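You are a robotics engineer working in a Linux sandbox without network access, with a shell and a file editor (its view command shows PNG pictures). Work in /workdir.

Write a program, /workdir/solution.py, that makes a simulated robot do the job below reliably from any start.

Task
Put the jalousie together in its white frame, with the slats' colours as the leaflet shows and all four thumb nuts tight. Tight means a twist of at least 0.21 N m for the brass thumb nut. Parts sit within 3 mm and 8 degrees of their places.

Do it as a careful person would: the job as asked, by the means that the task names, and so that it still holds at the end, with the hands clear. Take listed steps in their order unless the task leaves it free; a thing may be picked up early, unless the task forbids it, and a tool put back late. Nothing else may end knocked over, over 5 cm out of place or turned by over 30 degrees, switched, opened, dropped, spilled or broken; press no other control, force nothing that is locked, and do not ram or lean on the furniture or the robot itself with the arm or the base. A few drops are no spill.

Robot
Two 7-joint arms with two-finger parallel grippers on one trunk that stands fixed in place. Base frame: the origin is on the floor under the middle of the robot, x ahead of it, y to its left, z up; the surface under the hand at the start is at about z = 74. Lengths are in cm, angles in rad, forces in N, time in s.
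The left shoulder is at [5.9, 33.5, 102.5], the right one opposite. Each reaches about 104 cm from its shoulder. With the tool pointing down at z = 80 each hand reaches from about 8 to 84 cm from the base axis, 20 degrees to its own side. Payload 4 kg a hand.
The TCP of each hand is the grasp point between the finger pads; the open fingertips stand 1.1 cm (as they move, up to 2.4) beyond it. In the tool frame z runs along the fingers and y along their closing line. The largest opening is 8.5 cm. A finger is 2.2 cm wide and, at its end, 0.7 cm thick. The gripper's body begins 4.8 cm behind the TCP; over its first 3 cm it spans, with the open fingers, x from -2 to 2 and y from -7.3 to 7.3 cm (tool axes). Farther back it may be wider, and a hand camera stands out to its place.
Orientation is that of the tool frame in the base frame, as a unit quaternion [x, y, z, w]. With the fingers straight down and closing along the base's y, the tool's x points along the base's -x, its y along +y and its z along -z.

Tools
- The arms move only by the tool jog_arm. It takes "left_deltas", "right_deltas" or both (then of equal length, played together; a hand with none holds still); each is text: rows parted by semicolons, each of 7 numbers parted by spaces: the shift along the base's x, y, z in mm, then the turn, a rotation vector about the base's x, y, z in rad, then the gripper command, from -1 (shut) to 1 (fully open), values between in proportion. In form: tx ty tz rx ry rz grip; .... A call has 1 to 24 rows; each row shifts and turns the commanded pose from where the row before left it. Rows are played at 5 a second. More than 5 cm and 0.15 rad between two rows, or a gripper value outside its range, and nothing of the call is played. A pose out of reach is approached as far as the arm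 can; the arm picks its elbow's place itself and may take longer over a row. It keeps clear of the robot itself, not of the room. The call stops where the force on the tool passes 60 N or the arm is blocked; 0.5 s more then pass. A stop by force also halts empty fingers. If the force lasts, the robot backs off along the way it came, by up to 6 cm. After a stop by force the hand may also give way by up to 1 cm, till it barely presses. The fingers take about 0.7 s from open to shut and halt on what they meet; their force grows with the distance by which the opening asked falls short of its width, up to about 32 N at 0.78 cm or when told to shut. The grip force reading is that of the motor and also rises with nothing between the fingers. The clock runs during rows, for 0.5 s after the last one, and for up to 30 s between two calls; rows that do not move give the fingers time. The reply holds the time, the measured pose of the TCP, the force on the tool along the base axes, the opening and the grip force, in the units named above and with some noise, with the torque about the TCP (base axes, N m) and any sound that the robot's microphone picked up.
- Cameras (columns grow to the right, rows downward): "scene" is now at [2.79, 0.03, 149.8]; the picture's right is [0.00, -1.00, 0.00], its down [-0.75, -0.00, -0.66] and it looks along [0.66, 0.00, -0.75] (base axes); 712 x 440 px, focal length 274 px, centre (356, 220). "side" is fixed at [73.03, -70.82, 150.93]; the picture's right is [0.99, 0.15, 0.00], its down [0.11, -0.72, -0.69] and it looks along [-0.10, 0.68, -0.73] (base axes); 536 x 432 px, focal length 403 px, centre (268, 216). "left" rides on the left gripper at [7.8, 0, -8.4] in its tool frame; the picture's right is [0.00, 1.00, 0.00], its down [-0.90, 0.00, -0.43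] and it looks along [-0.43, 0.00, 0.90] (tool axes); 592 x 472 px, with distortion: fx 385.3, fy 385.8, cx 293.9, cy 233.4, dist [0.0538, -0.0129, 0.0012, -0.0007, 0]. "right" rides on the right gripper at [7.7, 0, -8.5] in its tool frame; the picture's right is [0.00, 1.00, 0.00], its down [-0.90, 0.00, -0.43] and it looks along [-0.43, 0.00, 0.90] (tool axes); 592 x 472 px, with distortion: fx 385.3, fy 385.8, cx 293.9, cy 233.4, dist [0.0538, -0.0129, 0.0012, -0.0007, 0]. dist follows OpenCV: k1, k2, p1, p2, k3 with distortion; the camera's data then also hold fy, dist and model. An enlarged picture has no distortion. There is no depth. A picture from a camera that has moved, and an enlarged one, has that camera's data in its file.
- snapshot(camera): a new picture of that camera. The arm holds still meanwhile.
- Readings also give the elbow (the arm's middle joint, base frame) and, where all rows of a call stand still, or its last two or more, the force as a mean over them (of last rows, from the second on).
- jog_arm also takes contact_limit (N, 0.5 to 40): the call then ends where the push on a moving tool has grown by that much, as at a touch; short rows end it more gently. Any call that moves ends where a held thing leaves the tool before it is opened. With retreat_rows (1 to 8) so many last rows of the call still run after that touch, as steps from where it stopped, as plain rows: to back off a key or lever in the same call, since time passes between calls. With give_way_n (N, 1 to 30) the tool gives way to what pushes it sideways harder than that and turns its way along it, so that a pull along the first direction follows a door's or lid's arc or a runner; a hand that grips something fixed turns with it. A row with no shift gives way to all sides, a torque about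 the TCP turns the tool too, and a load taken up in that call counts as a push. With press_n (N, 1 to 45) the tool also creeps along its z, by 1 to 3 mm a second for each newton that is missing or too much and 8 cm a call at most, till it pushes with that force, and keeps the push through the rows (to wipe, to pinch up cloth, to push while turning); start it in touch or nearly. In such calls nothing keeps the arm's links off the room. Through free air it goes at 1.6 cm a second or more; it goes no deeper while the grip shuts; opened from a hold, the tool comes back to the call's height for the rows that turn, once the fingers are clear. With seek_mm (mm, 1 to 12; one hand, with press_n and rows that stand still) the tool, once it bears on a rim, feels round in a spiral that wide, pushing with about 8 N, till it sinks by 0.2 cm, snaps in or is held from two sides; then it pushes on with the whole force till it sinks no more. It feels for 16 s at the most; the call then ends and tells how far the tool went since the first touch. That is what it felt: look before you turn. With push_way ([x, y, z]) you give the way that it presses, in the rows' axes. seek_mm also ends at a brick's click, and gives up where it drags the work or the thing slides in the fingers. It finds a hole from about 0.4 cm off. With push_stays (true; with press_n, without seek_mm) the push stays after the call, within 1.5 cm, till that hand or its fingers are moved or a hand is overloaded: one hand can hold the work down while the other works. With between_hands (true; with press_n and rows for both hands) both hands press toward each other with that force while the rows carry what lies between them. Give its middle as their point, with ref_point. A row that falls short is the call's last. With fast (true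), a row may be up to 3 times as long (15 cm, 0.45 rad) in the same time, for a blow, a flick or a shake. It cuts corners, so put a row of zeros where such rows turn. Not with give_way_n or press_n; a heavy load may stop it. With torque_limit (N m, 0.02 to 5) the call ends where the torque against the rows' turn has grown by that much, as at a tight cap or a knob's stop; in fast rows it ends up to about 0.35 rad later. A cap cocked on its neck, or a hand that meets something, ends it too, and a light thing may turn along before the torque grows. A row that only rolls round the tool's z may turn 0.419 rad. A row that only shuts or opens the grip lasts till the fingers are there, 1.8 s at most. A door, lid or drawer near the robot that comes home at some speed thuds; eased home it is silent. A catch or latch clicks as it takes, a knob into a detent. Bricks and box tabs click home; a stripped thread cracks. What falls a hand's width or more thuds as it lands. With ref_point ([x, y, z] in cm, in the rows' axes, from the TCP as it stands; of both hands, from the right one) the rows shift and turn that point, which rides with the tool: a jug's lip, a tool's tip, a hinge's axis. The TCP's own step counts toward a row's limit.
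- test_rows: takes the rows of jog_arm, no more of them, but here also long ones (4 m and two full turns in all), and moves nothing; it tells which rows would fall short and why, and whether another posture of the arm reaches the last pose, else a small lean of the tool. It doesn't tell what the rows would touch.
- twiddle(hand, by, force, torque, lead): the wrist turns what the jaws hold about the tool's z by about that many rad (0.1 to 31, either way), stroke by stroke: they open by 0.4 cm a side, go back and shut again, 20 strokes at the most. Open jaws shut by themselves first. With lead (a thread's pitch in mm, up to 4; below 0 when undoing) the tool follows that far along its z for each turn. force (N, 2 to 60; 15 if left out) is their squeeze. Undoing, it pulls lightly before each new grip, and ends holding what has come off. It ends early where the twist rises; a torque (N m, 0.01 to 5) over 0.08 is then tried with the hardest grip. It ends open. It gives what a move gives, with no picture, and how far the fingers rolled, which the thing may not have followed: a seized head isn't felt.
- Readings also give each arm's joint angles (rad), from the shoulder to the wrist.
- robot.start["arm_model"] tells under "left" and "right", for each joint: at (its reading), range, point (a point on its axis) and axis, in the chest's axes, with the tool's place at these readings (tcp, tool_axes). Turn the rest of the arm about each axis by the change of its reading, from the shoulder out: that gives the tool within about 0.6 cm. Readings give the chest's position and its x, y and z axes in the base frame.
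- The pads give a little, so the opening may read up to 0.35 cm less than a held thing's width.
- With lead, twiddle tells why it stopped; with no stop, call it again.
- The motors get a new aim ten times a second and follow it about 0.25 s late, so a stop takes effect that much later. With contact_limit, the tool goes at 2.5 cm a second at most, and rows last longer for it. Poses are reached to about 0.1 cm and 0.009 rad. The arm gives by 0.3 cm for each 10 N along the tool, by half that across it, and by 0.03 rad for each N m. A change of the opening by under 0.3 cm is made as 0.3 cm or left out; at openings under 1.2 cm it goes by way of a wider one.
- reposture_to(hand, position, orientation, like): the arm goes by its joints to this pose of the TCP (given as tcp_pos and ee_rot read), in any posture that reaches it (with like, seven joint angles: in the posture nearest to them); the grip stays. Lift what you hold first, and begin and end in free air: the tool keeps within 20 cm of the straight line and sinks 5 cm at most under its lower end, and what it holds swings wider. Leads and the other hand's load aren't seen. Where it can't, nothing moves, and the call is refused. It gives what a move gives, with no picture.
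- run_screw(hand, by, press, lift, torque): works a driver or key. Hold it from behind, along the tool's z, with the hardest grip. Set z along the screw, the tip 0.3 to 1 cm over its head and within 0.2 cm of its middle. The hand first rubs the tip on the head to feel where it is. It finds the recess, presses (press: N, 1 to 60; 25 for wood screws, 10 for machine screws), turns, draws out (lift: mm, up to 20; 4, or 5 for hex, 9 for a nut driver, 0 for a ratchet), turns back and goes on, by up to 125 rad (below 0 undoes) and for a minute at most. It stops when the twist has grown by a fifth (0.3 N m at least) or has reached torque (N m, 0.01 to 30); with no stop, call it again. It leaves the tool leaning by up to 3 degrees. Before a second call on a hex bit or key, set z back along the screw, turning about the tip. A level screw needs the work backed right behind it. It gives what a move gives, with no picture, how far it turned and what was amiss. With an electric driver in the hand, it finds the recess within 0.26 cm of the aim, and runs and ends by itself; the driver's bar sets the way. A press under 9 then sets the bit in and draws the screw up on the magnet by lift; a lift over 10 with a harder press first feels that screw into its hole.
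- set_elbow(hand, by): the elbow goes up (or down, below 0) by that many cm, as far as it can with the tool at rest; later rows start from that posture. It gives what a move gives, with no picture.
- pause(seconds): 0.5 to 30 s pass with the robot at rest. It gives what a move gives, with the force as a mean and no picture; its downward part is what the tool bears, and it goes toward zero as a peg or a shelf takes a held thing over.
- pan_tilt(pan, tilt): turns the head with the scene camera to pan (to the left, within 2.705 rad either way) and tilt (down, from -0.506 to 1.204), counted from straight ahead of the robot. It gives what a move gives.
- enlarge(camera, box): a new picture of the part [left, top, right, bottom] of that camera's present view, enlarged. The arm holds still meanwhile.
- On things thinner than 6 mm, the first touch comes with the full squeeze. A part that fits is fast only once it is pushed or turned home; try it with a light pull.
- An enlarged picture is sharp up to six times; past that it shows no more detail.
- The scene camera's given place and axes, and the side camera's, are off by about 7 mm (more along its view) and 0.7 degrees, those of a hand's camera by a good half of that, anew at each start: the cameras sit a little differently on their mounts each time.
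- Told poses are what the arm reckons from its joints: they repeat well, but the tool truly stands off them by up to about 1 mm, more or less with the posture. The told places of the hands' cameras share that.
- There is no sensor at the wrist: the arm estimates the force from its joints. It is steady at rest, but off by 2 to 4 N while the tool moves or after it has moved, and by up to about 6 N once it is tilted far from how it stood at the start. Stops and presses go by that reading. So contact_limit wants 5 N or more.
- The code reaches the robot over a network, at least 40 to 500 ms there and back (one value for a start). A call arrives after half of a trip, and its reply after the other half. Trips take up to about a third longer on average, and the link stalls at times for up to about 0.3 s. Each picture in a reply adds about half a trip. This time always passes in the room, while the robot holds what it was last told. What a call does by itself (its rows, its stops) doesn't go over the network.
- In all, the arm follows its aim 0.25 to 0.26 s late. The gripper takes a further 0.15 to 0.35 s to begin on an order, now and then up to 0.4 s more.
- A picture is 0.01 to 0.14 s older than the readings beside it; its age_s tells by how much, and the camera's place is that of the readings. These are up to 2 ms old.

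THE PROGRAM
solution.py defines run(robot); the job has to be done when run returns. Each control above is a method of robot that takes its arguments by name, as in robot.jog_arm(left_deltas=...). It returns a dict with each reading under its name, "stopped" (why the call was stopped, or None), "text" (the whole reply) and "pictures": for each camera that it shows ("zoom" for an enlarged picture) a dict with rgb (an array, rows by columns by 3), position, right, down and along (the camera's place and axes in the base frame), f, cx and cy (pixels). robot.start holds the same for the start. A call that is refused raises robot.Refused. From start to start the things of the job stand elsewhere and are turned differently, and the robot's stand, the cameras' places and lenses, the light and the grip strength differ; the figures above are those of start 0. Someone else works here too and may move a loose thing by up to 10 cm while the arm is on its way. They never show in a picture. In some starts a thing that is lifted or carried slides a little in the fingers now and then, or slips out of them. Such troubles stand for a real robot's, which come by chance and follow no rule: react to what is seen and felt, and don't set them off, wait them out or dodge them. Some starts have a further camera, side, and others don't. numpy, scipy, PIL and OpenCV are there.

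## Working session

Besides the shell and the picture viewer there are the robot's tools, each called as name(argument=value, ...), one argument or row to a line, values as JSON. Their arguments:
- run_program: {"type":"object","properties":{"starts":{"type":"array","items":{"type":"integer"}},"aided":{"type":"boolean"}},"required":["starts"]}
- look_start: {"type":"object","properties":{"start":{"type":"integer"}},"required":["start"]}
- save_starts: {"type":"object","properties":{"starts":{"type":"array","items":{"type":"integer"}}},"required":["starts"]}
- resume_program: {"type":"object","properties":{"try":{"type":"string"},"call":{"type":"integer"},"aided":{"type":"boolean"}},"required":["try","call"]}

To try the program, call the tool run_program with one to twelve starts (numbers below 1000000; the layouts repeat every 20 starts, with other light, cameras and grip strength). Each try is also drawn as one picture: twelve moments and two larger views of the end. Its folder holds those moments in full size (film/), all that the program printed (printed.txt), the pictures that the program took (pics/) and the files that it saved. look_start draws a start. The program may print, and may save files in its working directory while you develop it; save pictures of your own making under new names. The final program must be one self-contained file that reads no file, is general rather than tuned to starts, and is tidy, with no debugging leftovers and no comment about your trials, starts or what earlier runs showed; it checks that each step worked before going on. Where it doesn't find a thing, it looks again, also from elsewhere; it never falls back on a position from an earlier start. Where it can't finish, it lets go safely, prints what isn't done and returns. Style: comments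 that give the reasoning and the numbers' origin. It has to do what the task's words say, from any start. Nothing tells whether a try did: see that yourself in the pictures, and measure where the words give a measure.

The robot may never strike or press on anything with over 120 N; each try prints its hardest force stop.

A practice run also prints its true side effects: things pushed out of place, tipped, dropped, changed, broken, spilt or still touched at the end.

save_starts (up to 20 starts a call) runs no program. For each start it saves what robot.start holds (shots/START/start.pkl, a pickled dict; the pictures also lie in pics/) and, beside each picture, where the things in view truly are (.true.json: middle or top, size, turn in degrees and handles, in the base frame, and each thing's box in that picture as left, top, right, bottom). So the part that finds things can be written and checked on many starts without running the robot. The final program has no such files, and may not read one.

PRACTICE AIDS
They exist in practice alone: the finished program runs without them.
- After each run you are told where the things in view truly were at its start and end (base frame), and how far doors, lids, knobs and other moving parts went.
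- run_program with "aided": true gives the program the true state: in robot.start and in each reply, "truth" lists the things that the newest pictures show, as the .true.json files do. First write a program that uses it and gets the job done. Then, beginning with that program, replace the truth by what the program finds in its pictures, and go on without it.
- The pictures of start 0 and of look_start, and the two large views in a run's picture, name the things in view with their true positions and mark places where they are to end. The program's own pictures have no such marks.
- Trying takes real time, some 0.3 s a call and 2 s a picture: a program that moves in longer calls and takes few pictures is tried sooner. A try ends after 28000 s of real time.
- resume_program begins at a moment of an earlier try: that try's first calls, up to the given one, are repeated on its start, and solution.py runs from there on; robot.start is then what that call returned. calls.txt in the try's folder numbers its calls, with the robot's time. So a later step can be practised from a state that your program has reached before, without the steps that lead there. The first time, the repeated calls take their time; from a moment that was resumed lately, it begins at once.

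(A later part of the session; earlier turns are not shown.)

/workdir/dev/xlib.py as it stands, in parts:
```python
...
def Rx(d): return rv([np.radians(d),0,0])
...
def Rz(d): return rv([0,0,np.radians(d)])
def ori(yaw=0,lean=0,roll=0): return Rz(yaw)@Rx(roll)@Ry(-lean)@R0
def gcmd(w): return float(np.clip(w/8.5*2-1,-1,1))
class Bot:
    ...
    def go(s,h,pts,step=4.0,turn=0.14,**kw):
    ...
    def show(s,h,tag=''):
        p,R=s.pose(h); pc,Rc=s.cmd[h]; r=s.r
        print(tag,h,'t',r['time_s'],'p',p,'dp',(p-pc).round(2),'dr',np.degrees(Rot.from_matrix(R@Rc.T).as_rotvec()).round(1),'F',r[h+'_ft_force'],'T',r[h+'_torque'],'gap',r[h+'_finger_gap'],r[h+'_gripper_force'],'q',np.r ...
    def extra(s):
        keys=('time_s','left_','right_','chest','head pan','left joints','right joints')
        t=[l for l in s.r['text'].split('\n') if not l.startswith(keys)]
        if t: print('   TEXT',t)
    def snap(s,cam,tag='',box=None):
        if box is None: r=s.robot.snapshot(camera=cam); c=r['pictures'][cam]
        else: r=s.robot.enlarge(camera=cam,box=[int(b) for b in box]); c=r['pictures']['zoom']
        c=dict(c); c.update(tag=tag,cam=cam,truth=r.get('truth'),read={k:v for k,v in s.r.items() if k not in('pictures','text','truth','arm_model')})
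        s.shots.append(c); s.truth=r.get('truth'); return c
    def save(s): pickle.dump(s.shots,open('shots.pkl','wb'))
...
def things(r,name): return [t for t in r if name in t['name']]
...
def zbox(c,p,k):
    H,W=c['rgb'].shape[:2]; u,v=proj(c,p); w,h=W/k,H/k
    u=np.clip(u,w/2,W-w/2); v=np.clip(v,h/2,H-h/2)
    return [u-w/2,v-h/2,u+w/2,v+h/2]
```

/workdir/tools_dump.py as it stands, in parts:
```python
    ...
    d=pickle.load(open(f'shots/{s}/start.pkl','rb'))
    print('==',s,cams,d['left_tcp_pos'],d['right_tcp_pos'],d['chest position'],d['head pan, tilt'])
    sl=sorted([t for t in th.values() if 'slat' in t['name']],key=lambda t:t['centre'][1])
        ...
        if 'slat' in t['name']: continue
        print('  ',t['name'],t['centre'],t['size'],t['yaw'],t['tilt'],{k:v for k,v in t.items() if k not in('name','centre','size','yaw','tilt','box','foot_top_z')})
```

```bash
cd /workdir; cat > sh.py <<'E'
import sys,pickle,numpy as np,cv2
# usage: sh.py rundir cols scale idx...
S=pickle.load(open(sys.argv[1]+'/shots.pkl','rb'))
if len(sys.argv)==2:
    print([(i,s['tag']) for i,s in enumerate(S)]); sys.exit()
cols,sc=int(sys.argv[2]),float(sys.argv[3])
ims=[cv2.resize(S[int(i)]['rgb'],None,fx=sc,fy=sc,interpolation=cv2.INTER_AREA if sc<1 else cv2.INTER_CUBIC) for i in sys.argv[4:]]
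w=max(i.shape[1] for i in ims);h=max(i.shape[0] for i in ims)
W=np.zeros((-(-len(ims)//cols)*h,cols*w,3),np.uint8)
for k,i in enumerate(ims):
    cv2.putText(i,sys.argv[4+k],(3,14),0,0.5,(255,0,255),1)
    W[(k//cols)*h:(k//cols)*h+i.shape[0],(k%cols)*w:(k%cols)*w+i.shape[1]]=i
cv2.imwrite('view/a.png',W[...,::-1])
E
python3 sh.py runs/003_start1; python3 sh.py runs/003_start1 3 1 0 1 3 5 6 10
```

```text
[(0, 'view'), (1, 'z'), (2, 'z'), (3, 'z'), (4, 'z'), (5, 'view'), (6, 'z'), (7, 'z'), (8, 'z'), (9, 'z'), (10, 'view'), (11, 'view'), (12, 'view'), (13, 'view'), (14, 'view'), (15, 'view'), (16, 'z'), (17, 'g'), (18, 'g'), (19, 'g'), (20, 'g'), (21, 'g'), (22, 'view'), (23, 'view')]
```

View /workdir/view/a.png

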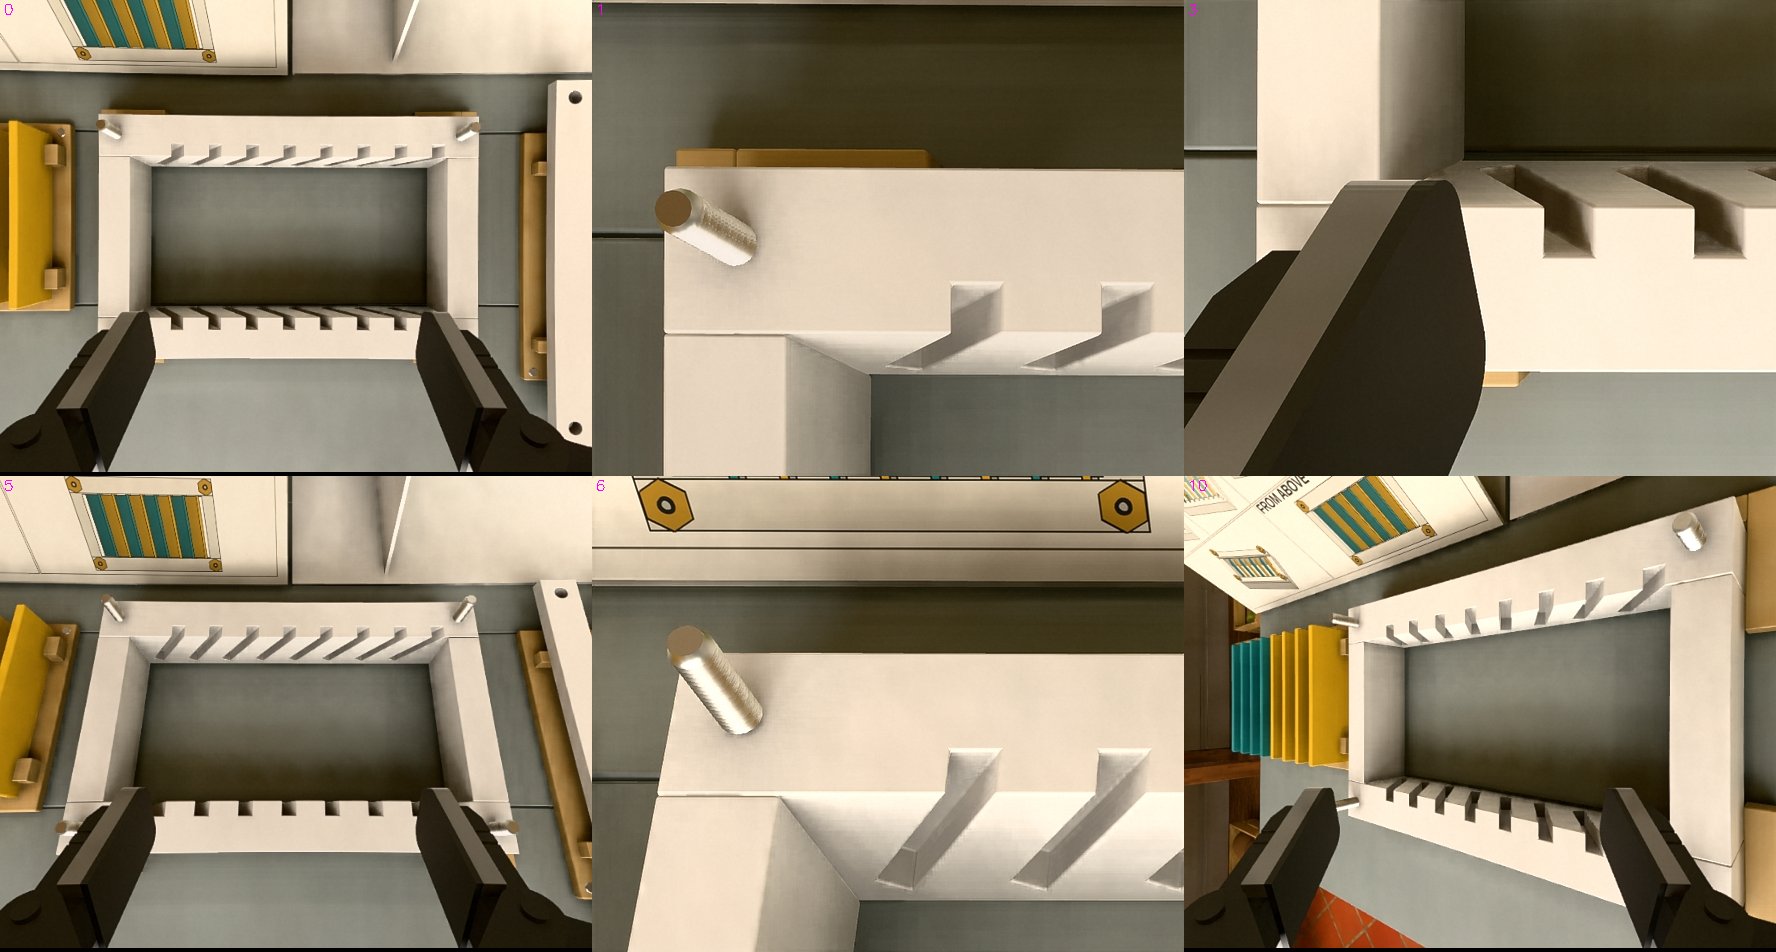

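```bash
cd /workdir; cat > dev/vis.py <<'E'
import numpy as np, cv2, pickle
from scipy.spatial.transform import Rotation as Rot
from scipy.ndimage import map_coordinates, gaussian_filter
from scipy.optimize import least_squares
def rv(v): return Rot.from_rotvec(v).as_matrix()
class Cam:
    def __init__(s,c,m=np.zeros(6)):
        s.c=c; s.rgb=c['rgb']; R=np.c_[c['right'],c['down'],c['along']]
        U,_,V=np.linalg.svd(R); R=U@V
        s.pos=np.array(c['position'])+R@m[:3]; s.R=R@rv(m[3:6])
        s.f=np.array([c['f'],c.get('fy',c['f'])]); s.c0=np.array([c['cx'],c['cy']]); s.k=c.get('dist')
    def px(s,P):
        q=(np.asarray(P,float)-s.pos)@s.R; xy=q[...,:2]/np.maximum(q[...,2:],1e-3)
        if s.k is not None:
            k1,k2,p1,p2,k3=s.k; x,y=xy[...,0],xy[...,1]; r2=np.minimum(x*x+y*y,1.5); g=1+k1*r2+k2*r2**2+k3*r2**3
            xy=np.stack([x*g+2*p1*x*y+p2*(r2+2*x*x),y*g+p1*(r2+2*y*y)+2*p2*x*y],-1)
        return xy*s.f+s.c0+OFF
    def ray(s,uv):
        xy=(np.asarray(uv,float)-s.c0-OFF)/s.f
        if s.k is not None: xy=cv2.undistortPoints(xy.reshape(-1,1,2),np.eye(3),np.array(s.k)).reshape(xy.shape)
        return np.concatenate([xy,np.ones(xy.shape[:-1]+(1,))],-1)@s.R.T
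    def hit(s,uv,z,ax=2):
        d=s.ray(uv); return s.pos+d*((z-s.pos[ax])/d[...,ax])[...,None]
OFF=-0.5
def rectify(cam,o,eu,ev,nu,nv):
    j,i=np.meshgrid(np.arange(nu),np.arange(nv)); P=np.array(o)+j[...,None]*np.array(eu)+i[...,None]*np.array(ev)
    uv=cam.px(P).astype(np.float32); return cv2.remap(cam.rgb,uv[...,0],uv[...,1],cv2.INTER_LINEAR)
def find_edges(cam,P,T,r,img=None):
    if img is None: img=gaussian_filter(cam.rgb.astype(np.float32).mean(2),0.7)
    u=cam.px(P); t=cam.px(P+0.01*T)-u; t/=np.linalg.norm(t,axis=1,keepdims=True); n=np.c_[-t[:,1],t[:,0]]
    s=np.arange(-r-1,r+1.01,0.5); prof=0
    for a in(-1.5,0,1.5):
        q=u[:,None]+s[None,:,None]*n[:,None]+a*t[:,None]
        prof=prof+map_coordinates(img,[q[...,1],q[...,0]],order=1,mode='nearest')/3
    g=np.abs(prof[:,2:]-prof[:,:-2]); k=np.argmax(g[:,1:-1],1)+1; i=np.arange(len(k))
    a,b,c=g[i,k-1],g[i,k],g[i,k+1]; d=s[1:-1][k]+0.25*(a-c)/np.minimum(a-2*b+c,-1e-6)
    H,W=img.shape; ok=(b>3)&(b>=a)&(b>=c)&(u[:,0]>r+2)&(u[:,0]<W-r-3)&(u[:,1]>r+2)&(u[:,1]<H-r-3)&(prof.max(1)>110)
    return u+d[:,None]*n,n,ok
E
cat > dev/m1.py <<'E'
from vis import *
S=pickle.load(open('../runs/003_start1/shots.pkl','rb'))
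c=Cam(S[0])
for uv in [(99,115),(478,117),(131,156),(448,157),(152,167),(428,167),(172,145),(184,145),(432,146),(445,146),(171,329),(171,317),(200,358)]: print(uv,c.hit(uv,78.2).round(2),c.hit(uv,74).round(2))
c=Cam(S[6])
for uv in [(356,315),(392,315),(286,405),(321,412),(187,321),(268,424)]: print(uv,c.hit(uv,64+5.8,0).round(2))
E
cd dev; python3 m1.py
```

```text
(99, 115) [72.05  8.19 78.2 ] [73.29 10.26 74.  ]
(478, 117) [ 72.05 -18.64  78.2 ] [ 73.3  -20.63  74.  ]
(131, 156) [69.2   5.99 78.2 ] [70.01  7.73 74.  ]
(448, 157) [ 69.23 -16.57  78.2 ] [ 70.05 -18.25  74.  ]
(152, 167) [68.43  4.53 78.2 ] [69.13  6.04 74.  ]
(428, 167) [ 68.52 -15.17  78.2 ] [ 69.23 -16.64  74.  ]
(172, 145) [70.01  3.12 78.2 ] [70.94  4.42 74.  ]
(184, 145) [70.02  2.27 78.2 ] [70.95  3.44 74.  ]
(432, 146) [ 70.02 -15.44  78.2 ] [ 70.95 -16.94  74.  ]
(445, 146) [ 70.02 -16.35  78.2 ] [ 70.95 -18.    74.  ]
(171, 329) [56.91  3.13 78.2 ] [55.86  4.44 74.  ]
(171, 317) [57.76  3.14 78.2 ] [56.84  4.45 74.  ]
(200, 358) [54.85  1.06 78.2 ] [53.49  2.05 74.  ]
(356, 315) [69.8   3.36 77.25]
(392, 315) [69.8   2.71 77.25]
(286, 405) [69.8   5.85 73.64]
(321, 412) [69.8   5.23 73.32]
(187, 321) [69.8   6.52 77.03]
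(268, 424) [69.8   6.52 72.77]
```

```bash
cd /workdir/dev; cat > m2.py <<'E'
from vis import *
import vis,sys
S=pickle.load(open('../runs/003_start1/shots.pkl','rb'))
names='fx fy yaw zt ox oy ix iy sx y0 pitch mw ang zb'.split()
g0=np.array([64,-5.5,0,78,8.8,13.7,5.8,11.5,6.65,8.1,2.7,0.88,35,74.5])
def edges(g):
    fx,fy,yaw,zt,ox,oy,ix,iy,sx,y0,pitch,mw,ang,zb=g; E=[]; t=np.tan(np.radians(ang))
    for s in(1,-1):
        E+=[((s*ox,-oy+3,zt),(s*ox,oy-3,zt),30,None),((-ox+3,s*oy,zt),(ox-3,s*oy,zt),20,None),((-ix+.3,s*iy,zt),(ix-.3,s*iy,zt),15,None)]
        for k in range(8):
            y=y0-k*pitch
            for e in(1,-1):
                E.append(((s*(ix+.15),y+e*mw/2,zt),(s*(sx-.15),y+e*mw/2,zt),3,None))
                E.append(((s*ix,y+e*mw/2+.6*t,zt-.6),(s*ix,y+e*mw/2+2.6*t,zt-2.6),6,(-s,0,0)))
            E.append(((s*sx,y-.25,zt),(s*sx,y+.25,zt),3,None))
            E.append(((s*ix,y+.7,zt),(s*ix,y+2,zt),3,None))
    P=[];T=[];N=[]
    for a,b,n,nn in E:
        a,b=np.array(a),np.array(b); P.append(a+np.linspace(0,1,n)[:,None]*(b-a)); T.append(np.tile((b-a)/np.linalg.norm(b-a),(n,1))); N.append(np.tile(nn or(0,0,1),(n,1)))
    R=rv([0,0,np.radians(yaw)]); return np.vstack(P)@R.T+[fx,fy,0],np.vstack(T)@R.T,np.vstack(N)@R.T
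# initial mount from corners
pts=[(0,(99,115),(72.8,8.2,78)),(0,(478,117),(72.8,-19.2,78)),(5,(104,125),(72.8,8.2,78)),(5,(58,377),(55.2,8.2,78)),(10,(551,20),(72.8,-19.2,78)),(10,(561,430),(55.2,-19.2,78)),(10,(165,340),(55.2,8.2,78)),(6,(187,321),(69.8,6,78))]
m=least_squares(lambda m:np.r_[np.concatenate([(Cam(S[i],m).px(P)-uv)*385/S[i]['f'] for i,uv,P in pts]),m[:3]/.4,m[3:]/.007],np.zeros(6)).x; print(m)
x=np.r_[g0,m]; use=list(range(15))
for r in(3,2,1.5,1,1):
    P,T,N=edges(x[:14]); obs=[]
    for i in use:
        c=Cam(S[i],x[14:]); k=S[i]['f']/385
        q,n,ok=find_edges(c,P,T,max(1.5,round(r*k))); d=c.pos-P; ok&=(N*d).sum(1)/np.linalg.norm(d,axis=1)>.2; obs.append((q,n,ok,k))
    def res(x,sep=False):
        P=edges(x[:14])[0]; L=[((Cam(S[i],x[14:]).px(P[ok])-q[ok])*n[ok]).sum(1)/k for i,(q,n,ok,k) in zip(use,obs)]
        return L if sep else np.r_[np.concatenate(L),x[13]-74.5]
    x=least_squares(res,x,loss='cauchy',f_scale=.4).x
    print(dict(zip(names,x[:14].round(3).tolist())),x[14:17].round(3),np.degrees(x[17:]).round(2))
print([(len(l),round(np.median(np.abs(l)),2)) for l in res(x,True)])
np.save('m_start1.npy',x)
fx,fy=x[:2]
a=rectify(Cam(S[6],x[14:]),(fx+x[6],fy+13,79),(0,-.01,0),(0,0,-.01),800,550)
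b=rectify(Cam(S[1],x[14:]),(fx+10,fy+14,x[3]),(0,-.01,0),(-.01,0,0),800,550)
for im in(a,b):
    for k in range(0,800,100): im[::4,k]=(255,0,0)
    for k in range(0,550,100): im[k,::4]=(255,0,0)
cv2.imwrite('../view/a.png',np.hstack([a,b])[...,::-1])
E
python3 m2.py
```

```text
[-1.40367093  0.60098642 -0.78513964  0.02740827  0.05122285  0.01443495]
{'fx': 63.934, 'fy': -5.522, 'yaw': -0.573, 'zt': 78.115, 'ox': 8.887, 'oy': 13.886, 'ix': 5.848, 'iy': 11.702, 'sx': 6.673, 'y0': 8.321, 'pitch': 2.76, 'mw': 0.875, 'ang': 35.429, 'zb': 74.5} [-1.339  0.561 -0.997] [1.64 2.89 1.36]
{'fx': 63.915, 'fy': -5.533, 'yaw': -0.476, 'zt': 78.121, 'ox': 8.796, 'oy': 13.715, 'ix': 5.798, 'iy': 11.559, 'sx': 6.551, 'y0': 8.211, 'pitch': 2.728, 'mw': 0.866, 'ang': 35.228, 'zb': 74.5} [-0.783  0.479 -0.556] [1.56 1.94 0.97]
{'fx': 63.953, 'fy': -5.529, 'yaw': -0.359, 'zt': 78.246, 'ox': 8.817, 'oy': 13.72, 'ix': 5.86, 'iy': 11.534, 'sx': 6.627, 'y0': 8.134, 'pitch': 2.709, 'mw': 0.881, 'ang': 34.891, 'zb': 74.5} [ 0.091 -0.276 -0.587] [0.35 0.36 0.4 ]
{'fx': 63.96, 'fy': -5.541, 'yaw': -0.309, 'zt': 78.259, 'ox': 8.799, 'oy': 13.693, 'ix': 5.848, 'iy': 11.507, 'sx': 6.667, 'y0': 8.113, 'pitch': 2.702, 'mw': 0.884, 'ang': 34.697, 'zb': 74.5} [ 0.158 -0.364 -0.541] [0.2  0.26 0.3 ]
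{'fx': 63.953, 'fy': -5.539, 'yaw': -0.301, 'zt': 78.257, 'ox': 8.804, 'oy': 13.704, 'ix': 5.848, 'iy': 11.516, 'sx': 6.717, 'y0': 8.117, 'pitch': 2.704, 'mw': 0.884, 'ang': 34.87, 'zb': 74.5} [ 0.166 -0.393 -0.558] [0.14 0.24 0.29]
[(322, np.float64(0.32)), (41, np.float64(0.18)), (42, np.float64(0.15)), (38, np.float64(0.15)), (35, np.float64(0.23)), (376, np.float64(0.14)), (68, np.float64(0.18)), (74, np.float64(0.18)), (26, np.float64(0.27)), (22, np.float64(0.25)), (415, np.float64(0.24)), (388, np.float64(0.36)), (375, np.float64(0.13)), (400, np.float64(0.22)), (278, np.float64(0.31))]
```

View /workdir/view/a.png

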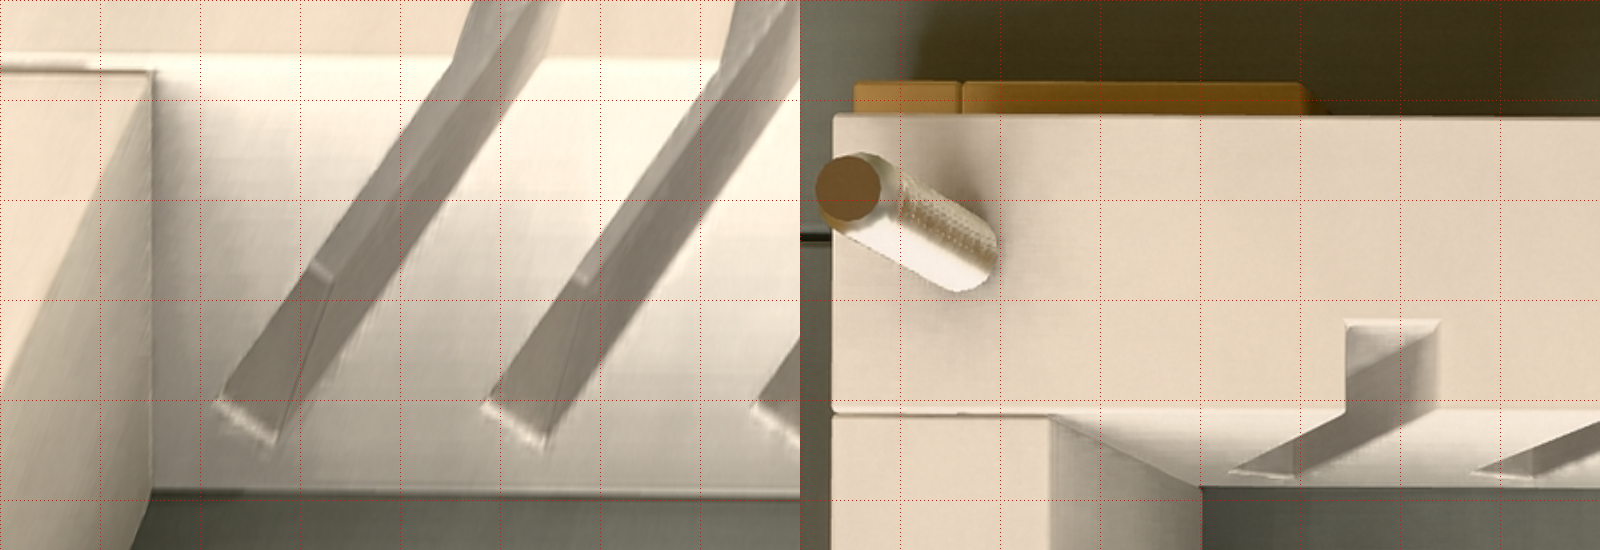

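```bash
cd /workdir/dev; cat > m3.py <<'E'
from vis import *
import vis,sys
S=pickle.load(open('../runs/003_start1/shots.pkl','rb'))
names='fx fy yaw zt ox oy ix iy sx y0 pitch mw ang ze px py pz pr'.split()
g0=np.array([63.95,-5.54,-.3,78.35,8.8,13.7,5.85,11.5,6.75,8.1,2.7,0.88,35,78.2,7.6,12.5,80.6,.3]); NG=len(g0)
def edges(g):
    fx,fy,yaw,zt,ox,oy,ix,iy,sx,y0,pitch,mw,ang,ze,px,py,pz,pr=g; E=[]; t=np.tan(np.radians(ang))
    for s in(1,-1):
        E+=[((s*ox,-oy+3,zt),(s*ox,oy-3,zt),30,None),((-ix+.3,s*oy,ze),(ix-.3,s*oy,ze),20,None),((-ix+.3,s*iy,ze),(ix-.3,s*iy,ze),15,None)]
        for k in range(8):
            y=y0-k*pitch
            for e in(1,-1):
                E.append(((s*(ix+.15),y+e*mw/2,zt),(s*(sx-.15),y+e*mw/2,zt),3,None))
                E.append(((s*ix,y+e*mw/2+.6*t,zt-.6),(s*ix,y+e*mw/2+2.6*t,zt-2.6),6,(-s,0,0)))
            E.append(((s*sx,y-.25,zt),(s*sx,y+.25,zt),3,None))
            E.append(((s*ix,y+.7,zt),(s*ix,y+2,zt),3,None))
    P=[];T=[];N=[]
    for a,b,n,nn in E:
        a,b=np.array(a),np.array(b); P.append(a+np.linspace(0,1,n)[:,None]*(b-a)); T.append(np.tile((b-a)/np.linalg.norm(b-a),(n,1))); N.append(np.tile(nn or(0,0,1),(n,1)))
    a=np.arange(12)*np.pi/6
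    for s in(1,-1):
        for e in(1,-1):
            P.append(np.c_[s*px+pr*np.cos(a),e*py+pr*np.sin(a),0*a+pz]); T.append(np.c_[-np.sin(a),np.cos(a),0*a]); N.append(np.tile((0,0,1),(12,1)))
    R=rv([0,0,np.radians(yaw)]); return np.vstack(P)@R.T+[fx,fy,0],np.vstack(T)@R.T,np.vstack(N)@R.T
x=np.r_[g0,np.load('m_start1.npy')[14:],-.5]; use=list(range(15))
print(Cam(S[1],x[NG:]).hit((82,211),80.6),Cam(S[6],x[NG:]).hit((95,164),80.6))
for r in(2,2,1.5,1.5,1,1,1,1):
    P,T,N=edges(x[:NG]); obs=[]; vis.OFF=x[-1]
    for i in use:
        c=Cam(S[i],x[NG:]); k=S[i]['f']/385
        q,n,ok=find_edges(c,P,T,max(1.5,round(r*k))); d=c.pos-P; ok&=(N*d).sum(1)/np.linalg.norm(d,axis=1)>.2; obs.append((q,n,ok,k))
    def res(x,sep=False):
        vis.OFF=x[-1]
        P=edges(x[:NG])[0]; L=[((Cam(S[i],x[NG:]).px(P[ok])-q[ok])*n[ok]).sum(1)/k for i,(q,n,ok,k) in zip(use,obs)]
        return L if sep else np.concatenate(L)
    x=least_squares(res,x,loss='cauchy',f_scale=.3,x_scale='jac').x
print(dict(zip(names,x[:NG].round(3).tolist())),x[NG:NG+3].round(3),np.degrees(x[NG+3:NG+6]).round(2),x[-1])
print([(len(l),float(round(np.median(np.abs(l)),2))) for l in res(x,True)])
np.save('m_start1b.npy',x[NG:NG+6])
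# each view by itself: frame pose with the mount fixed
for i,(q,n,ok,k) in zip(use,obs):
    if k>1.5: continue
    f=lambda y:((Cam(S[i],x[NG:]).px(edges(np.r_[y[:3],x[3:NG]])[0][ok]+[0,0,y[3]])-q[ok])*n[ok]).sum(1)
    print(i,least_squares(f,np.r_[x[:3],0],loss='cauchy',f_scale=.3).x.round(3))
E
python3 m3.py; cd ..; python3 sh.py runs/003_start1 3 0.9 15 19 21 16 22 23
```

```text
[71.37424601  6.82844659 80.6       ] [71.45605762  6.79451899 80.6       ]
{'fx': 63.955, 'fy': -5.539, 'yaw': -0.329, 'zt': 78.268, 'ox': 8.79, 'oy': 13.7, 'ix': 5.839, 'iy': 11.513, 'sx': 6.716, 'y0': 8.1, 'pitch': 2.7, 'mw': 0.883, 'ang': 34.794, 'ze': 78.235, 'px': 7.386, 'py': 12.376, 'pz': 80.565, 'pr': 0.326} [ 0.182 -0.376 -0.53 ] [0.15 0.24 0.32] -0.2904204787768835
[(338, 0.33), (47, 0.17), (53, 0.17), (44, 0.15), (39, 0.24), (414, 0.16), (78, 0.12), (88, 0.13), (34, 0.11), (28, 0.17), (436, 0.2), (425, 0.33), (406, 0.12), (421, 0.23), (272, 0.27)]
0 [ 6.3968e+01 -5.5150e+00 -3.2700e-01  2.8000e-02]
5 [ 6.3966e+01 -5.5390e+00 -3.5100e-01  6.0000e-03]
10 [ 6.3964e+01 -5.5400e+00 -3.0800e-01 -9.0000e-03]
11 [ 6.3946e+01 -5.5680e+00 -3.5300e-01 -3.2000e-02]
12 [ 6.3953e+01 -5.5380e+00 -3.1100e-01 -1.1000e-02]
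13 [ 6.3951e+01 -5.5340e+00 -3.5400e-01  3.7000e-02]
14 [ 6.3928e+01 -5.5520e+00 -2.9200e-01 -3.0000e-02]
```

View /workdir/view/a.png

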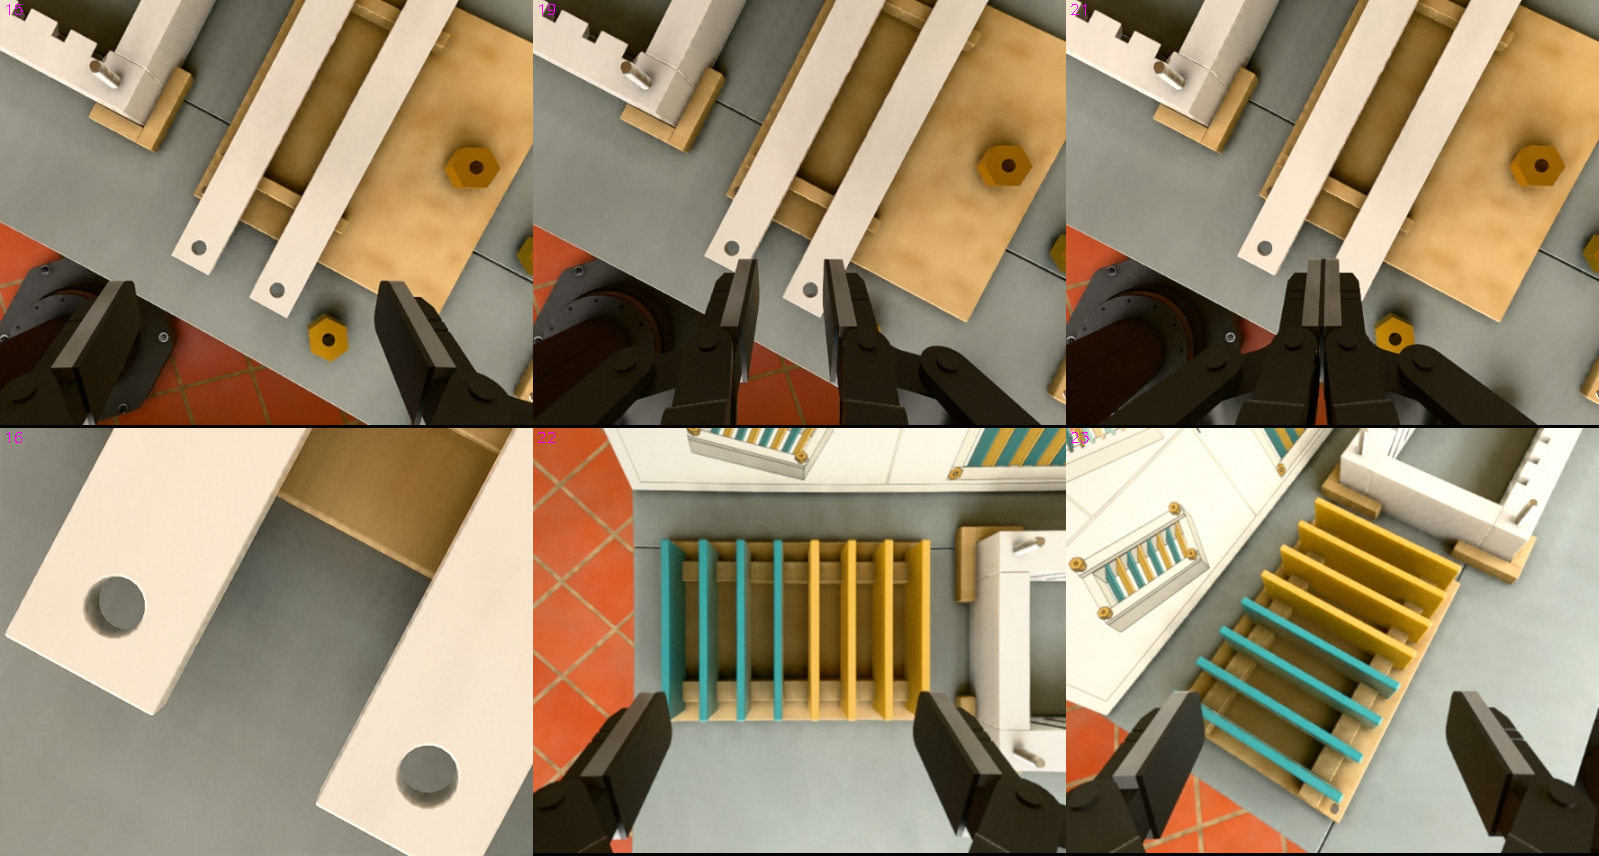

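```bash
cd /workdir; cat >> dev/xlib.py <<'E'
from scipy.optimize import least_squares
def fk(m,q):
    R=np.eye(3); t=np.zeros(3); pts=[]
    for p,a,d in zip(m['point'],m['axis'],np.asarray(q)-m['at']):
        p=np.array(p); pts.append(R@p+t); Q=rv(np.array(a)*d); t=R@(p-Q@p)+t; R=R@Q
    return R@m['tcp']+t,R@np.array(m['tool_axes']).T,pts
def ik(b,h,p,R,out=0.15):
    m=b.robot.start['arm_model'][h]; p=np.array(p)-b.robot.start['chest position']; sg=1 if h=='left' else -1
    S=np.array(m['point'][1]); W=p-30.95*R[:,2]; d=np.linalg.norm(W-S); u=(W-S)/d
    a=min((42.08**2-31.45**2+d*d)/(2*d),42.08); up=np.array([0,sg*out,1.]); up-=u*(up@u); up/=np.linalg.norm(up)
    E=S+a*u+np.sqrt(42.08**2-a*a)*up; lim=np.array(m['range']); best=None
    def f(q):
        t,Q,pts=fk(m,q); return np.r_[t-p,20*Rot.from_matrix(Q@R.T).as_rotvec(),.05*(pts[3]-E)]
    for q7 in(0,2,-2):
        s=least_squares(f,[0,.7,0,1.2,0,1.1,q7],bounds=(lim[:,0],lim[:,1]),max_nfev=40)
        if best is None or s.cost<best.cost-1e-3: best=s
        if best.cost<.01: break
    return best.x,best.cost
def repost(b,h,p,R):
    q,c=ik(b,h,p,R); print('ik',q.round(2),round(c,3))
    b.r=b.robot.reposture_to(hand=h,position=[float(x) for x in p],orientation=Rot.from_matrix(R).as_quat().tolist(),like=q.tolist())
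    b.cmd[h]=(np.array(p,float),R); b.show(h,'repost'); b.extra()
def tr(b,name,near=None):
    c=b.snap('scene','tr'); L=things(b.truth,name)
    if near is not None: L=[min(L,key=lambda t:np.linalg.norm(np.array(t['centre'])-near))]
    for t in L: print('   TRUTH',t['name'],t['centre'],t['yaw'],t['tilt'],t['foot_top_z'])
    return L
def szoom(b,p,k=6,cam='scene'):
    c=b.robot.start['pictures'][cam] if cam in b.robot.start['pictures'] else b.snap(cam)
    return b.snap(cam,'sz',zbox(c,p,k))
N=None
E
cat > dev/e2.py <<'E'
def run(robot):
    b=Bot(robot); T=robot.start['truth']
    F=np.array([63.96,-5.54,78.28]); U=np.array([0,0,1.]); Q=Rz(-.33)
    s=min(things(T,'slat'),key=lambda t:t['centre'][1]); p=np.array(s['centre'])+[0,0,2+0.9]
    R=ori(0,15); repost(b,'left',p+10*U,R); repost(b,'right',[45,-30,92],ori(0,10))
    b.go('left',[(N,N,gcmd(1.8)),(p+4*U,R)]); b.go('left',[(p,R)],step=1); b.show('left','at slat')
    szoom(b,p)
    b.go('left',[(N,N,-1)]); b.show('left','shut'); b.extra(); b.snap('left','held'); szoom(b,p)
    X=np.array([F[0]-14.5,F[1]+8,74+4+.9])
    b.go('left',[(p+5*U,R),(np.r_[X[0],p[1],p[2]+5],ori(-45,15)),(X+1*U,ori(-90,15))]); b.show('left','over')
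    b.go('left',[(X-1.5*U,N)],step=.15,contact_limit=5); b.show('left','down'); b.extra()
    b.go('left',[(N,N)]*3); b.show('left','still'); b.extra()
    b.go('left',[(N,N,gcmd(2.5))]); b.show('left','open'); b.extra()
    b.go('left',[(X+8*U,N),([45,35,92],ori(0,10))]); t=tr(b,'slat',X)[0]
    X=np.array(t['centre'])+[0,0,2.9]; R=ori(90,15)
    b.go('right',[(X+6*U,R,gcmd(2.5))]); b.show('right','above'); b.snap('right','above')
    b.go('right',[(X,R)],step=1.5); b.go('right',[(N,N,-1)]); b.show('right','shut'); b.snap('right','held'); szoom(b,X)
    S=Q@Rx(35); d=S@[0,0,-1]; M=F+Q@[0,-10.8,0]; R=S@ori(0,15)
    tcp=lambda s:M+d*(s-4.9)
    b.go('right',[(X+9*U,N),(tcp(-1.5)+2*U,R),(tcp(-.8),R),(N,N)]); b.show('right','pre'); b.snap('right','pre'); szoom(b,M)
    b.go('right',[(tcp(1.6),R)],step=.3,contact_limit=6); b.show('right','in'); b.extra(); szoom(b,M); szoom(b,M,6,'side')
    b.go('right',[(N,N,gcmd(1.2))]); b.show('right','open'); b.extra()
    b.go('right',[(tcp(-4),R)]); b.snap('right','after'); tr(b,'slat',M); szoom(b,M)
    # batten
    t=max(things(T,'batten'),key=lambda t:t['centre'][1]); p=np.array(t['centre'])+[0,0,2.1-.4]; R=ori(0,20)
    b.go('right',[(p+8*U,R,gcmd(4.4))]); b.go('right',[(p,R)],step=1.5); b.go('right',[(N,N,-1)]); b.show('right','batten'); b.snap('right','held'); szoom(b,p,6,'side')
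    B=F+Q@[-7.4,0,.5+1.7]; R=Q@ori(90,20)
    b.go('right',[(p+8*U,N),(B+5*U,R),(B+2.8*U,R),(N,N)]); b.show('right','pre'); szoom(b,B,5); tr(b,'batten',B)
    b.go('right',[(B-.3*U,R)],step=.3,contact_limit=6); b.show('right','in'); b.extra()
    b.go('right',[(N,N,gcmd(4.2))]); b.go('right',[(B+8*U,N)]); tr(b,'batten',B); szoom(b,B,5)
    # nut
    t=things(T,'nut'); t=min(t,key=lambda t:np.linalg.norm(np.array(t['centre'][:2])-[48.4,-37.4])); p=np.array(t['centre'])+[0,0,1.6]
    R=ori((t['yaw']+30)%60-30,0)
    b.go('right',[(p+10*U,R,gcmd(4.2))]); b.go('right',[(p,R)],step=1.5); b.snap('right','nut'); b.go('right',[(N,N,-1)]); b.show('right','nut'); b.snap('right','held')
    B=F+Q@[-7.4,-12.4,0]; B[2]=80.6+.9+1.6
    b.go('right',[(p+10*U,N),(B+2*U,ori(0,0)),(B+.5*U,N),(N,N)]); b.show('right','pre'); szoom(b,B-2*U); b.snap('right','pre'); tr(b,'nut',B)
    b.save()
E
cat dev/xlib.py dev/e2.py > solution.py
```

```text
(no output)
```

run_program(
  starts=[1],
  aided=true,
)

```text
start 1: the program ran to its end; ended at 87 s after 53 calls; force stops 0; side effects: wjalousie nut1 is still touched; picture: runs/004_start1/film.png
truly, at the start (base frame, cm): jalousie slat middle [65.5, 32.7, 76.8], turned -90.0 degrees; jalousie slat middle [65.5, 21.9, 76.8], turned -90.0 degrees; jalousie slat middle [65.5, 30.0, 76.8], turned -90.0 degrees; jalousie slat middle [65.5, 19.2, 76.8], turned -90.0 degrees; jalousie slat middle [65.5, 27.2, 76.8], turned -90.0 degrees; jalousie slat middle [65.5, 16.4, 76.8], turned -90.0 degrees; jalousie slat middle [65.5, 24.6, 76.8], turned -90.0 degrees; jalousie slat middle [65.5, 13.8, 76.8], turned -90.0 degrees; cover batten middle [62.2, -27.0, 76.3], turned 0.0 degrees; cover batten middle [62.2, -32.8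, 76.3], turned 0.0 degrees; brass thumb nut middle [48.4, -37.4, 74.9], turned -176.0 degrees; brass thumb nut middle [46.5, -46.4, 74.9], turned 152.0 degrees; brass thumb nut middle [60.0, -47.4, 74.9], turned 87.0 degrees; brass thumb nut middle [62.7, -40.2, 75.7], turned 25.0 degrees; jalousie frame middle [64.0, -5.5, 77.3], turned -90.0 degrees; jalousie leaflet middle [86.9, 15.7, 87.3], turned -90.0 degrees
truly, at the end (base frame, cm): jalousie slat middle [65.5, 32.7, 76.8], turned -90.0 degrees; jalousie slat middle [65.5, 21.9, 76.8], turned -90.0 degrees; jalousie slat middle [65.5, 30.0, 76.8], turned -90.0 degrees; jalousie slat middle [65.5, 19.2, 76.8], turned -90.0 degrees; jalousie slat middle [65.5, 27.2, 76.8], turned -90.0 degrees; jalousie slat middle [65.5, 16.4, 76.8], turned -90.0 degrees; jalousie slat middle [65.5, 24.6, 76.8], turned -90.0 degrees; jalousie slat middle [64.0, -15.0, 76.3], turned 90.0 degrees; cover batten middle [56.8, -5.7, 81.1], turned 89.0 degrees; cover batten middle [61.7, -33.2, 76.3], turned -2.0 degrees; brass thumb nut middle [56.5, -17.9, 82.5], turned -179.0 degrees; brass thumb nut middle [46.5, -46.4, 74.9], turned 152.0 degrees; brass thumb nut middle [60.0, -47.4, 74.9], turned 87.0 degrees; brass thumb nut middle [62.7, -40.2, 75.7], turned 25.0 degrees; jalousie frame middle [64.0, -5.5, 77.3], turned -90.0 degrees; sorbet maker leaflet middle [87.1, -26.7, 87.3], turned 90.0 degrees
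1.67, 0.6, 0.65, 0.59]
   TRUTH jalousie slat [49.5, 2.5, 76.0] 180.0 0 [74.0, 78.0]
above right t 42.0 p [49.58  2.41 84.94] dp [ 0.08 -0.09  0.04] dr [ 0.2 -0.1 -0.2] F [1.4, -0.7, 0.8] T [0.11, 0.11, 0.13] gap 2.52 0.0 q [0.09, 0.87, -0.84, 1.54, 0.56, 0.83, 0.54]
shut right t 46.1 p [49.59  2.49 78.98] dp [ 0.09 -0.01  0.08] dr [ 0.2 -0.1 -0.2] F [2.5, 0.0, -0.7] T [0.1, 0.14, 0.13] gap 0.6 33.4 q [0.13, 0.96, -0.76, 1.58, 0.62, 0.7, 0.52]
pre right t 50.9 p [ 63.98 -19.69  82.92] dp [ 0.1  -0.08 -0.03] dr [-0.4 -0.3 -0.4] F [0.9, -0.3, -1.1] T [0.25, -0.12, 0.19] gap 0.6 34.1 q [-0.51, 0.96, -0.76, 1.65, -0.02, 0.43, 0.02]
in right t 54.1 p [ 64.01 -18.29  81.07] dp [ 0.12 -0.06  0.09] dr [-0.2 -0.1 -0.2] F [2.0, 1.1, 2.4] T [0.25, -0.14, 0.29] gap 0.6 33.3 q [-0.48, 0.99, -0.74, 1.65, -0.02, 0.39, 0.02]
open right t 56.0 p [ 64.   -18.3   81.04] dp [ 0.11 -0.07  0.06] dr [-0.2 -0.2 -0.1] F [2.0, 1.4, 1.7] T [0.12, -0.01, 0.19] gap 1.15 0.1 q [-0.48, 0.99, -0.74, 1.65, -0.02, 0.39, 0.03]
   TRUTH jalousie slat [64.0, -15.0, 76.3] 90.0 35 [74.5, 78.1]
batten right t 64.6 p [ 62.33 -27.12  78.16] dp [ 0.13 -0.12  0.16] dr [-0.1 -0.  -0. ] F [1.4, 0.3, -0.9] T [0.06, 0.1, 0.19] gap 2.8 34.6 q [0.09, 0.75, -0.06, 1.8, 0.35, 0.26, -0.45]
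pre right t 69.2 p [56.68 -5.6  83.4 ] dp [ 0.12 -0.1   0.12] dr [ 0.1 -0.3 -0.3] F [2.0, -1.6, -0.3] T [0.26, 0.07, 0.17] gap 2.8 34.8 q [-0.14, 0.96, -0.88, 1.48, 0.52, 0.81, 0.82]
   TRUTH cover batten [56.7, -5.8, 81.6] 89.0 0 [81.1, 82.1]
STOP stopped in row 5 (right hand): the force on the tool changed by as much as was asked; the commanded pose now lies on the row's line, as far along as the tool got
in right t 71.5 p [56.72 -5.63 82.93] dp [0. 0. 0.] dr [0. 0. 0.] F [1.5, -2.5, 0.9] T [0.44, 0.0, 0.14] gap 2.8 35.0 q [-0.14, 0.97, -0.87, 1.49, 0.52, 0.8, 0.82]
   TEXT ["stopped in row 5 (right hand): the force on the tool changed by as much as was asked; the commanded pose now lies on the row's line, as far along as the tool got"]
   TRUTH cover batten [56.7, -5.7, 81.1] 89.0 0 [80.6, 81.6]
nut right t 82.7 p [ 48.41 -37.33  76.6 ] dp [0.01 0.07 0.1 ] dr [ 0.  -0.3  0.2] F [-0.8, -0.7, 7.5] T [0.41, 0.1, 0.13] gap 2.52 35.1 q [-0.3, 0.72, -0.29, 1.92, 0.37, 0.55, -0.16]
pre right t 86.0 p [ 56.55 -17.82  84.18] dp [0.06 0.08 0.58] dr [ 0.  -0.3  0.3] F [-1.4, -2.3, 11.3] T [0.18, 0.3, 0.07] gap 2.52 34.4 q [0.09, 0.75, -0.35, 1.5, 0.3, 0.94, -0.52]
   TRUTH brass thumb nut [56.5, -17.9, 82.5] -179.0 0 [81.6, 83.4]
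```

```bash
cd /workdir; d=$(ls -d runs/* | tail -1); cat $d/printed.txt; tail -2 $d/calls.txt; python3 sh.py $d
```

```text
ik [ 0.25  0.72 -0.18  1.35  0.29  0.85 -0.54] 0.0
repost left t 10.0 p [65.49 13.78 89.71] dp [-0.01 -0.02  0.01] dr [ 0.1 -0.1 -0.2] F [0.6, -1.6, 0.5] T [0.2, 0.13, 0.0] gap 8.53 0.0 q [0.27, 0.71, -0.15, 1.36, 0.26, 0.84, -0.52]
ik [-0.34  0.29 -0.52  2.04  0.27  0.69 -0.34] 0.0
repost right t 19.2 p [ 45.01 -30.03  92.04] dp [ 0.01 -0.03  0.04] dr [-0.1 -0.2 -0.1] F [0.6, 0.4, -2.2] T [0.08, -0.02, 0.08] gap 8.53 0.0 q [-0.29, 0.28, -0.46, 2.04, 0.24, 0.69, -0.32]
at slat left t 22.8 p [65.53 13.8  79.67] dp [ 0.03  0.   -0.03] dr [ 0.1 -0.1 -0.2] F [0.8, -0.8, 1.2] T [0.08, 0.15, -0.02] gap 1.85 0.1 q [0.29, 0.85, -0.12, 1.45, 0.32, 0.62, -0.59]
shut left t 24.4 p [65.49 13.81 79.74] dp [-0.01  0.01  0.04] dr [ 0.1 -0.1 -0.2] F [-0.1, -0.4, 1.9] T [-0.01, 0.05, -0.03] gap 0.6 33.1 q [0.29, 0.85, -0.12, 1.45, 0.32, 0.62, -0.59]
over left t 28.7 p [49.48  2.45 79.85] dp [ 0.02 -0.01 -0.05] dr [-0.1 -0.1  0.2] F [-0.5, 1.3, 0.0] T [-0.09, -0.01, -0.07] gap 0.6 33.6 q [0.02, 0.9, -0.77, 1.67, 0.59, 0.67, 0.59]
STOP stopped in row 10 (left hand): the force on the tool changed by as much as was asked; the commanded pose now lies on the row's line, as far along as the tool got
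down left t 31.5 p [49.5   2.44 78.91] dp [0. 0. 0.] dr [0. 0. 0.] F [-1.0, -0.6, 1.2] T [0.12, -0.23, -0.09] gap 0.6 33.6 q [0.03, 0.92, -0.76, 1.68, 0.6, 0.65, 0.58]
   TEXT ["stopped in row 10 (left hand): the force on the tool changed by as much as was asked; the commanded pose now lies on the row's line, as far along as the tool got"]
still left t 32.8 p [49.51  2.44 78.91] dp [0.01 0.   0.  ] dr [0. 0. 0.] F [-1.1, -0.8, 0.9] T [0.14, -0.26, -0.08] gap 0.6 33.5 q [0.03, 0.92, -0.76, 1.68, 0.6, 0.65, 0.58]
open left t 34.3 p [49.51  2.44 78.91] dp [0.01 0.   0.  ] dr [ 0.  -0.1 -0.5] F [0.7, 0.1, 1.1] T [-0.02, -0.05, -0.12] gap 2.48 0.1 q [0.02, 0.92, -0.76, 1.67, 0.6, 0.65, 0.59]
   TRUTH jalousie slat [49.5, 2.5, 76.0] 180.0 0 [74.0, 78.0]
above right t 42.0 p [49.58  2.41 84.94] dp [ 0.08 -0.09  0.04] dr [ 0.2 -0.1 -0.2] F [1.4, -0.7, 0.8] T [0.11, 0.11, 0.13] gap 2.52 0.0 q [0.09, 0.87, -0.84, 1.54, 0.56, 0.83, 0.54]
shut right t 46.1 p [49.59  2.49 78.98] dp [ 0.09 -0.01  0.08] dr [ 0.2 -0.1 -0.2] F [2.5, 0.0, -0.7] T [0.1, 0.14, 0.13] gap 0.6 33.4 q [0.13, 0.96, -0.76, 1.58, 0.62, 0.7, 0.52]
pre right t 50.9 p [ 63.98 -19.69  82.92] dp [ 0.1  -0.08 -0.03] dr [-0.4 -0.3 -0.4] F [0.9, -0.3, -1.1] T [0.25, -0.12, 0.19] gap 0.6 34.1 q [-0.51, 0.96, -0.76, 1.65, -0.02, 0.43, 0.02]
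in right t 54.1 p [ 64.01 -18.29  81.07] dp [ 0.12 -0.06  0.09] dr [-0.2 -0.1 -0.2] F [2.0, 1.1, 2.4] T [0.25, -0.14, 0.29] gap 0.6 33.3 q [-0.48, 0.99, -0.74, 1.65, -0.02, 0.39, 0.02]
open right t 56.0 p [ 64.   -18.3   81.04] dp [ 0.11 -0.07  0.06] dr [-0.2 -0.2 -0.1] F [2.0, 1.4, 1.7] T [0.12, -0.01, 0.19] gap 1.15 0.1 q [-0.48, 0.99, -0.74, 1.65, -0.02, 0.39, 0.03]
   TRUTH jalousie slat [64.0, -15.0, 76.3] 90.0 35 [74.5, 78.1]
batten right t 64.6 p [ 62.33 -27.12  78.16] dp [ 0.13 -0.12  0.16] dr [-0.1 -0.  -0. ] F [1.4, 0.3, -0.9] T [0.06, 0.1, 0.19] gap 2.8 34.6 q [0.09, 0.75, -0.06, 1.8, 0.35, 0.26, -0.45]
pre right t 69.2 p [56.68 -5.6  83.4 ] dp [ 0.12 -0.1   0.12] dr [ 0.1 -0.3 -0.3] F [2.0, -1.6, -0.3] T [0.26, 0.07, 0.17] gap 2.8 34.8 q [-0.14, 0.96, -0.88, 1.48, 0.52, 0.81, 0.82]
   TRUTH cover batten [56.7, -5.8, 81.6] 89.0 0 [81.1, 82.1]
STOP stopped in row 5 (right hand): the force on the tool changed by as much as was asked; the commanded pose now lies on the row's line, as far along as the tool got
in right t 71.5 p [56.72 -5.63 82.93] dp [0. 0. 0.] dr [0. 0. 0.] F [1.5, -2.5, 0.9] T [0.44, 0.0, 0.14] gap 2.8 35.0 q [-0.14, 0.97, -0.87, 1.49, 0.52, 0.8, 0.82]
   TEXT ["stopped in row 5 (right hand): the force on the tool changed by as much as was asked; the commanded pose now lies on the row's line, as far along as the tool got"]
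   TRUTH cover batten [56.7, -5.7, 81.1] 89.0 0 [80.6, 81.6]
nut right t 82.7 p [ 48.41 -37.33  76.6 ] dp [0.01 0.07 0.1 ] dr [ 0.  -0.3  0.2] F [-0.8, -0.7, 7.5] T [0.41, 0.1, 0.13] gap 2.52 35.1 q [-0.3, 0.72, -0.29, 1.92, 0.37, 0.55, -0.16]
pre right t 86.0 p [ 56.55 -17.82  84.18] dp [0.06 0.08 0.58] dr [ 0.  -0.3  0.3] F [-1.4, -2.3, 11.3] T [0.18, 0.3, 0.07] gap 2.52 34.4 q [0.09, 0.75, -0.35, 1.5, 0.3, 0.94, -0.52]
   TRUTH brass thumb nut [56.5, -17.9, 82.5] -179.0 0 [81.6, 83.4]
52 86.5 s snapshot
53 86.8 s snapshot
[(0, 'sz'), (1, 'held'), (2, 'sz'), (3, 'tr'), (4, 'above'), (5, 'held'), (6, 'sz'), (7, 'pre'), (8, 'sz'), (9, 'sz'), (10, 'sz'), (11, 'after'), (12, 'tr'), (13, 'sz'), (14, 'held'), (15, 'sz'), (16, 'sz'), (17, 'tr'), (18, 'tr'), (19, 'sz'), (20, 'nut'), (21, 'held'), (22, 'sz'), (23, 'pre'), (24, 'tr')]
```

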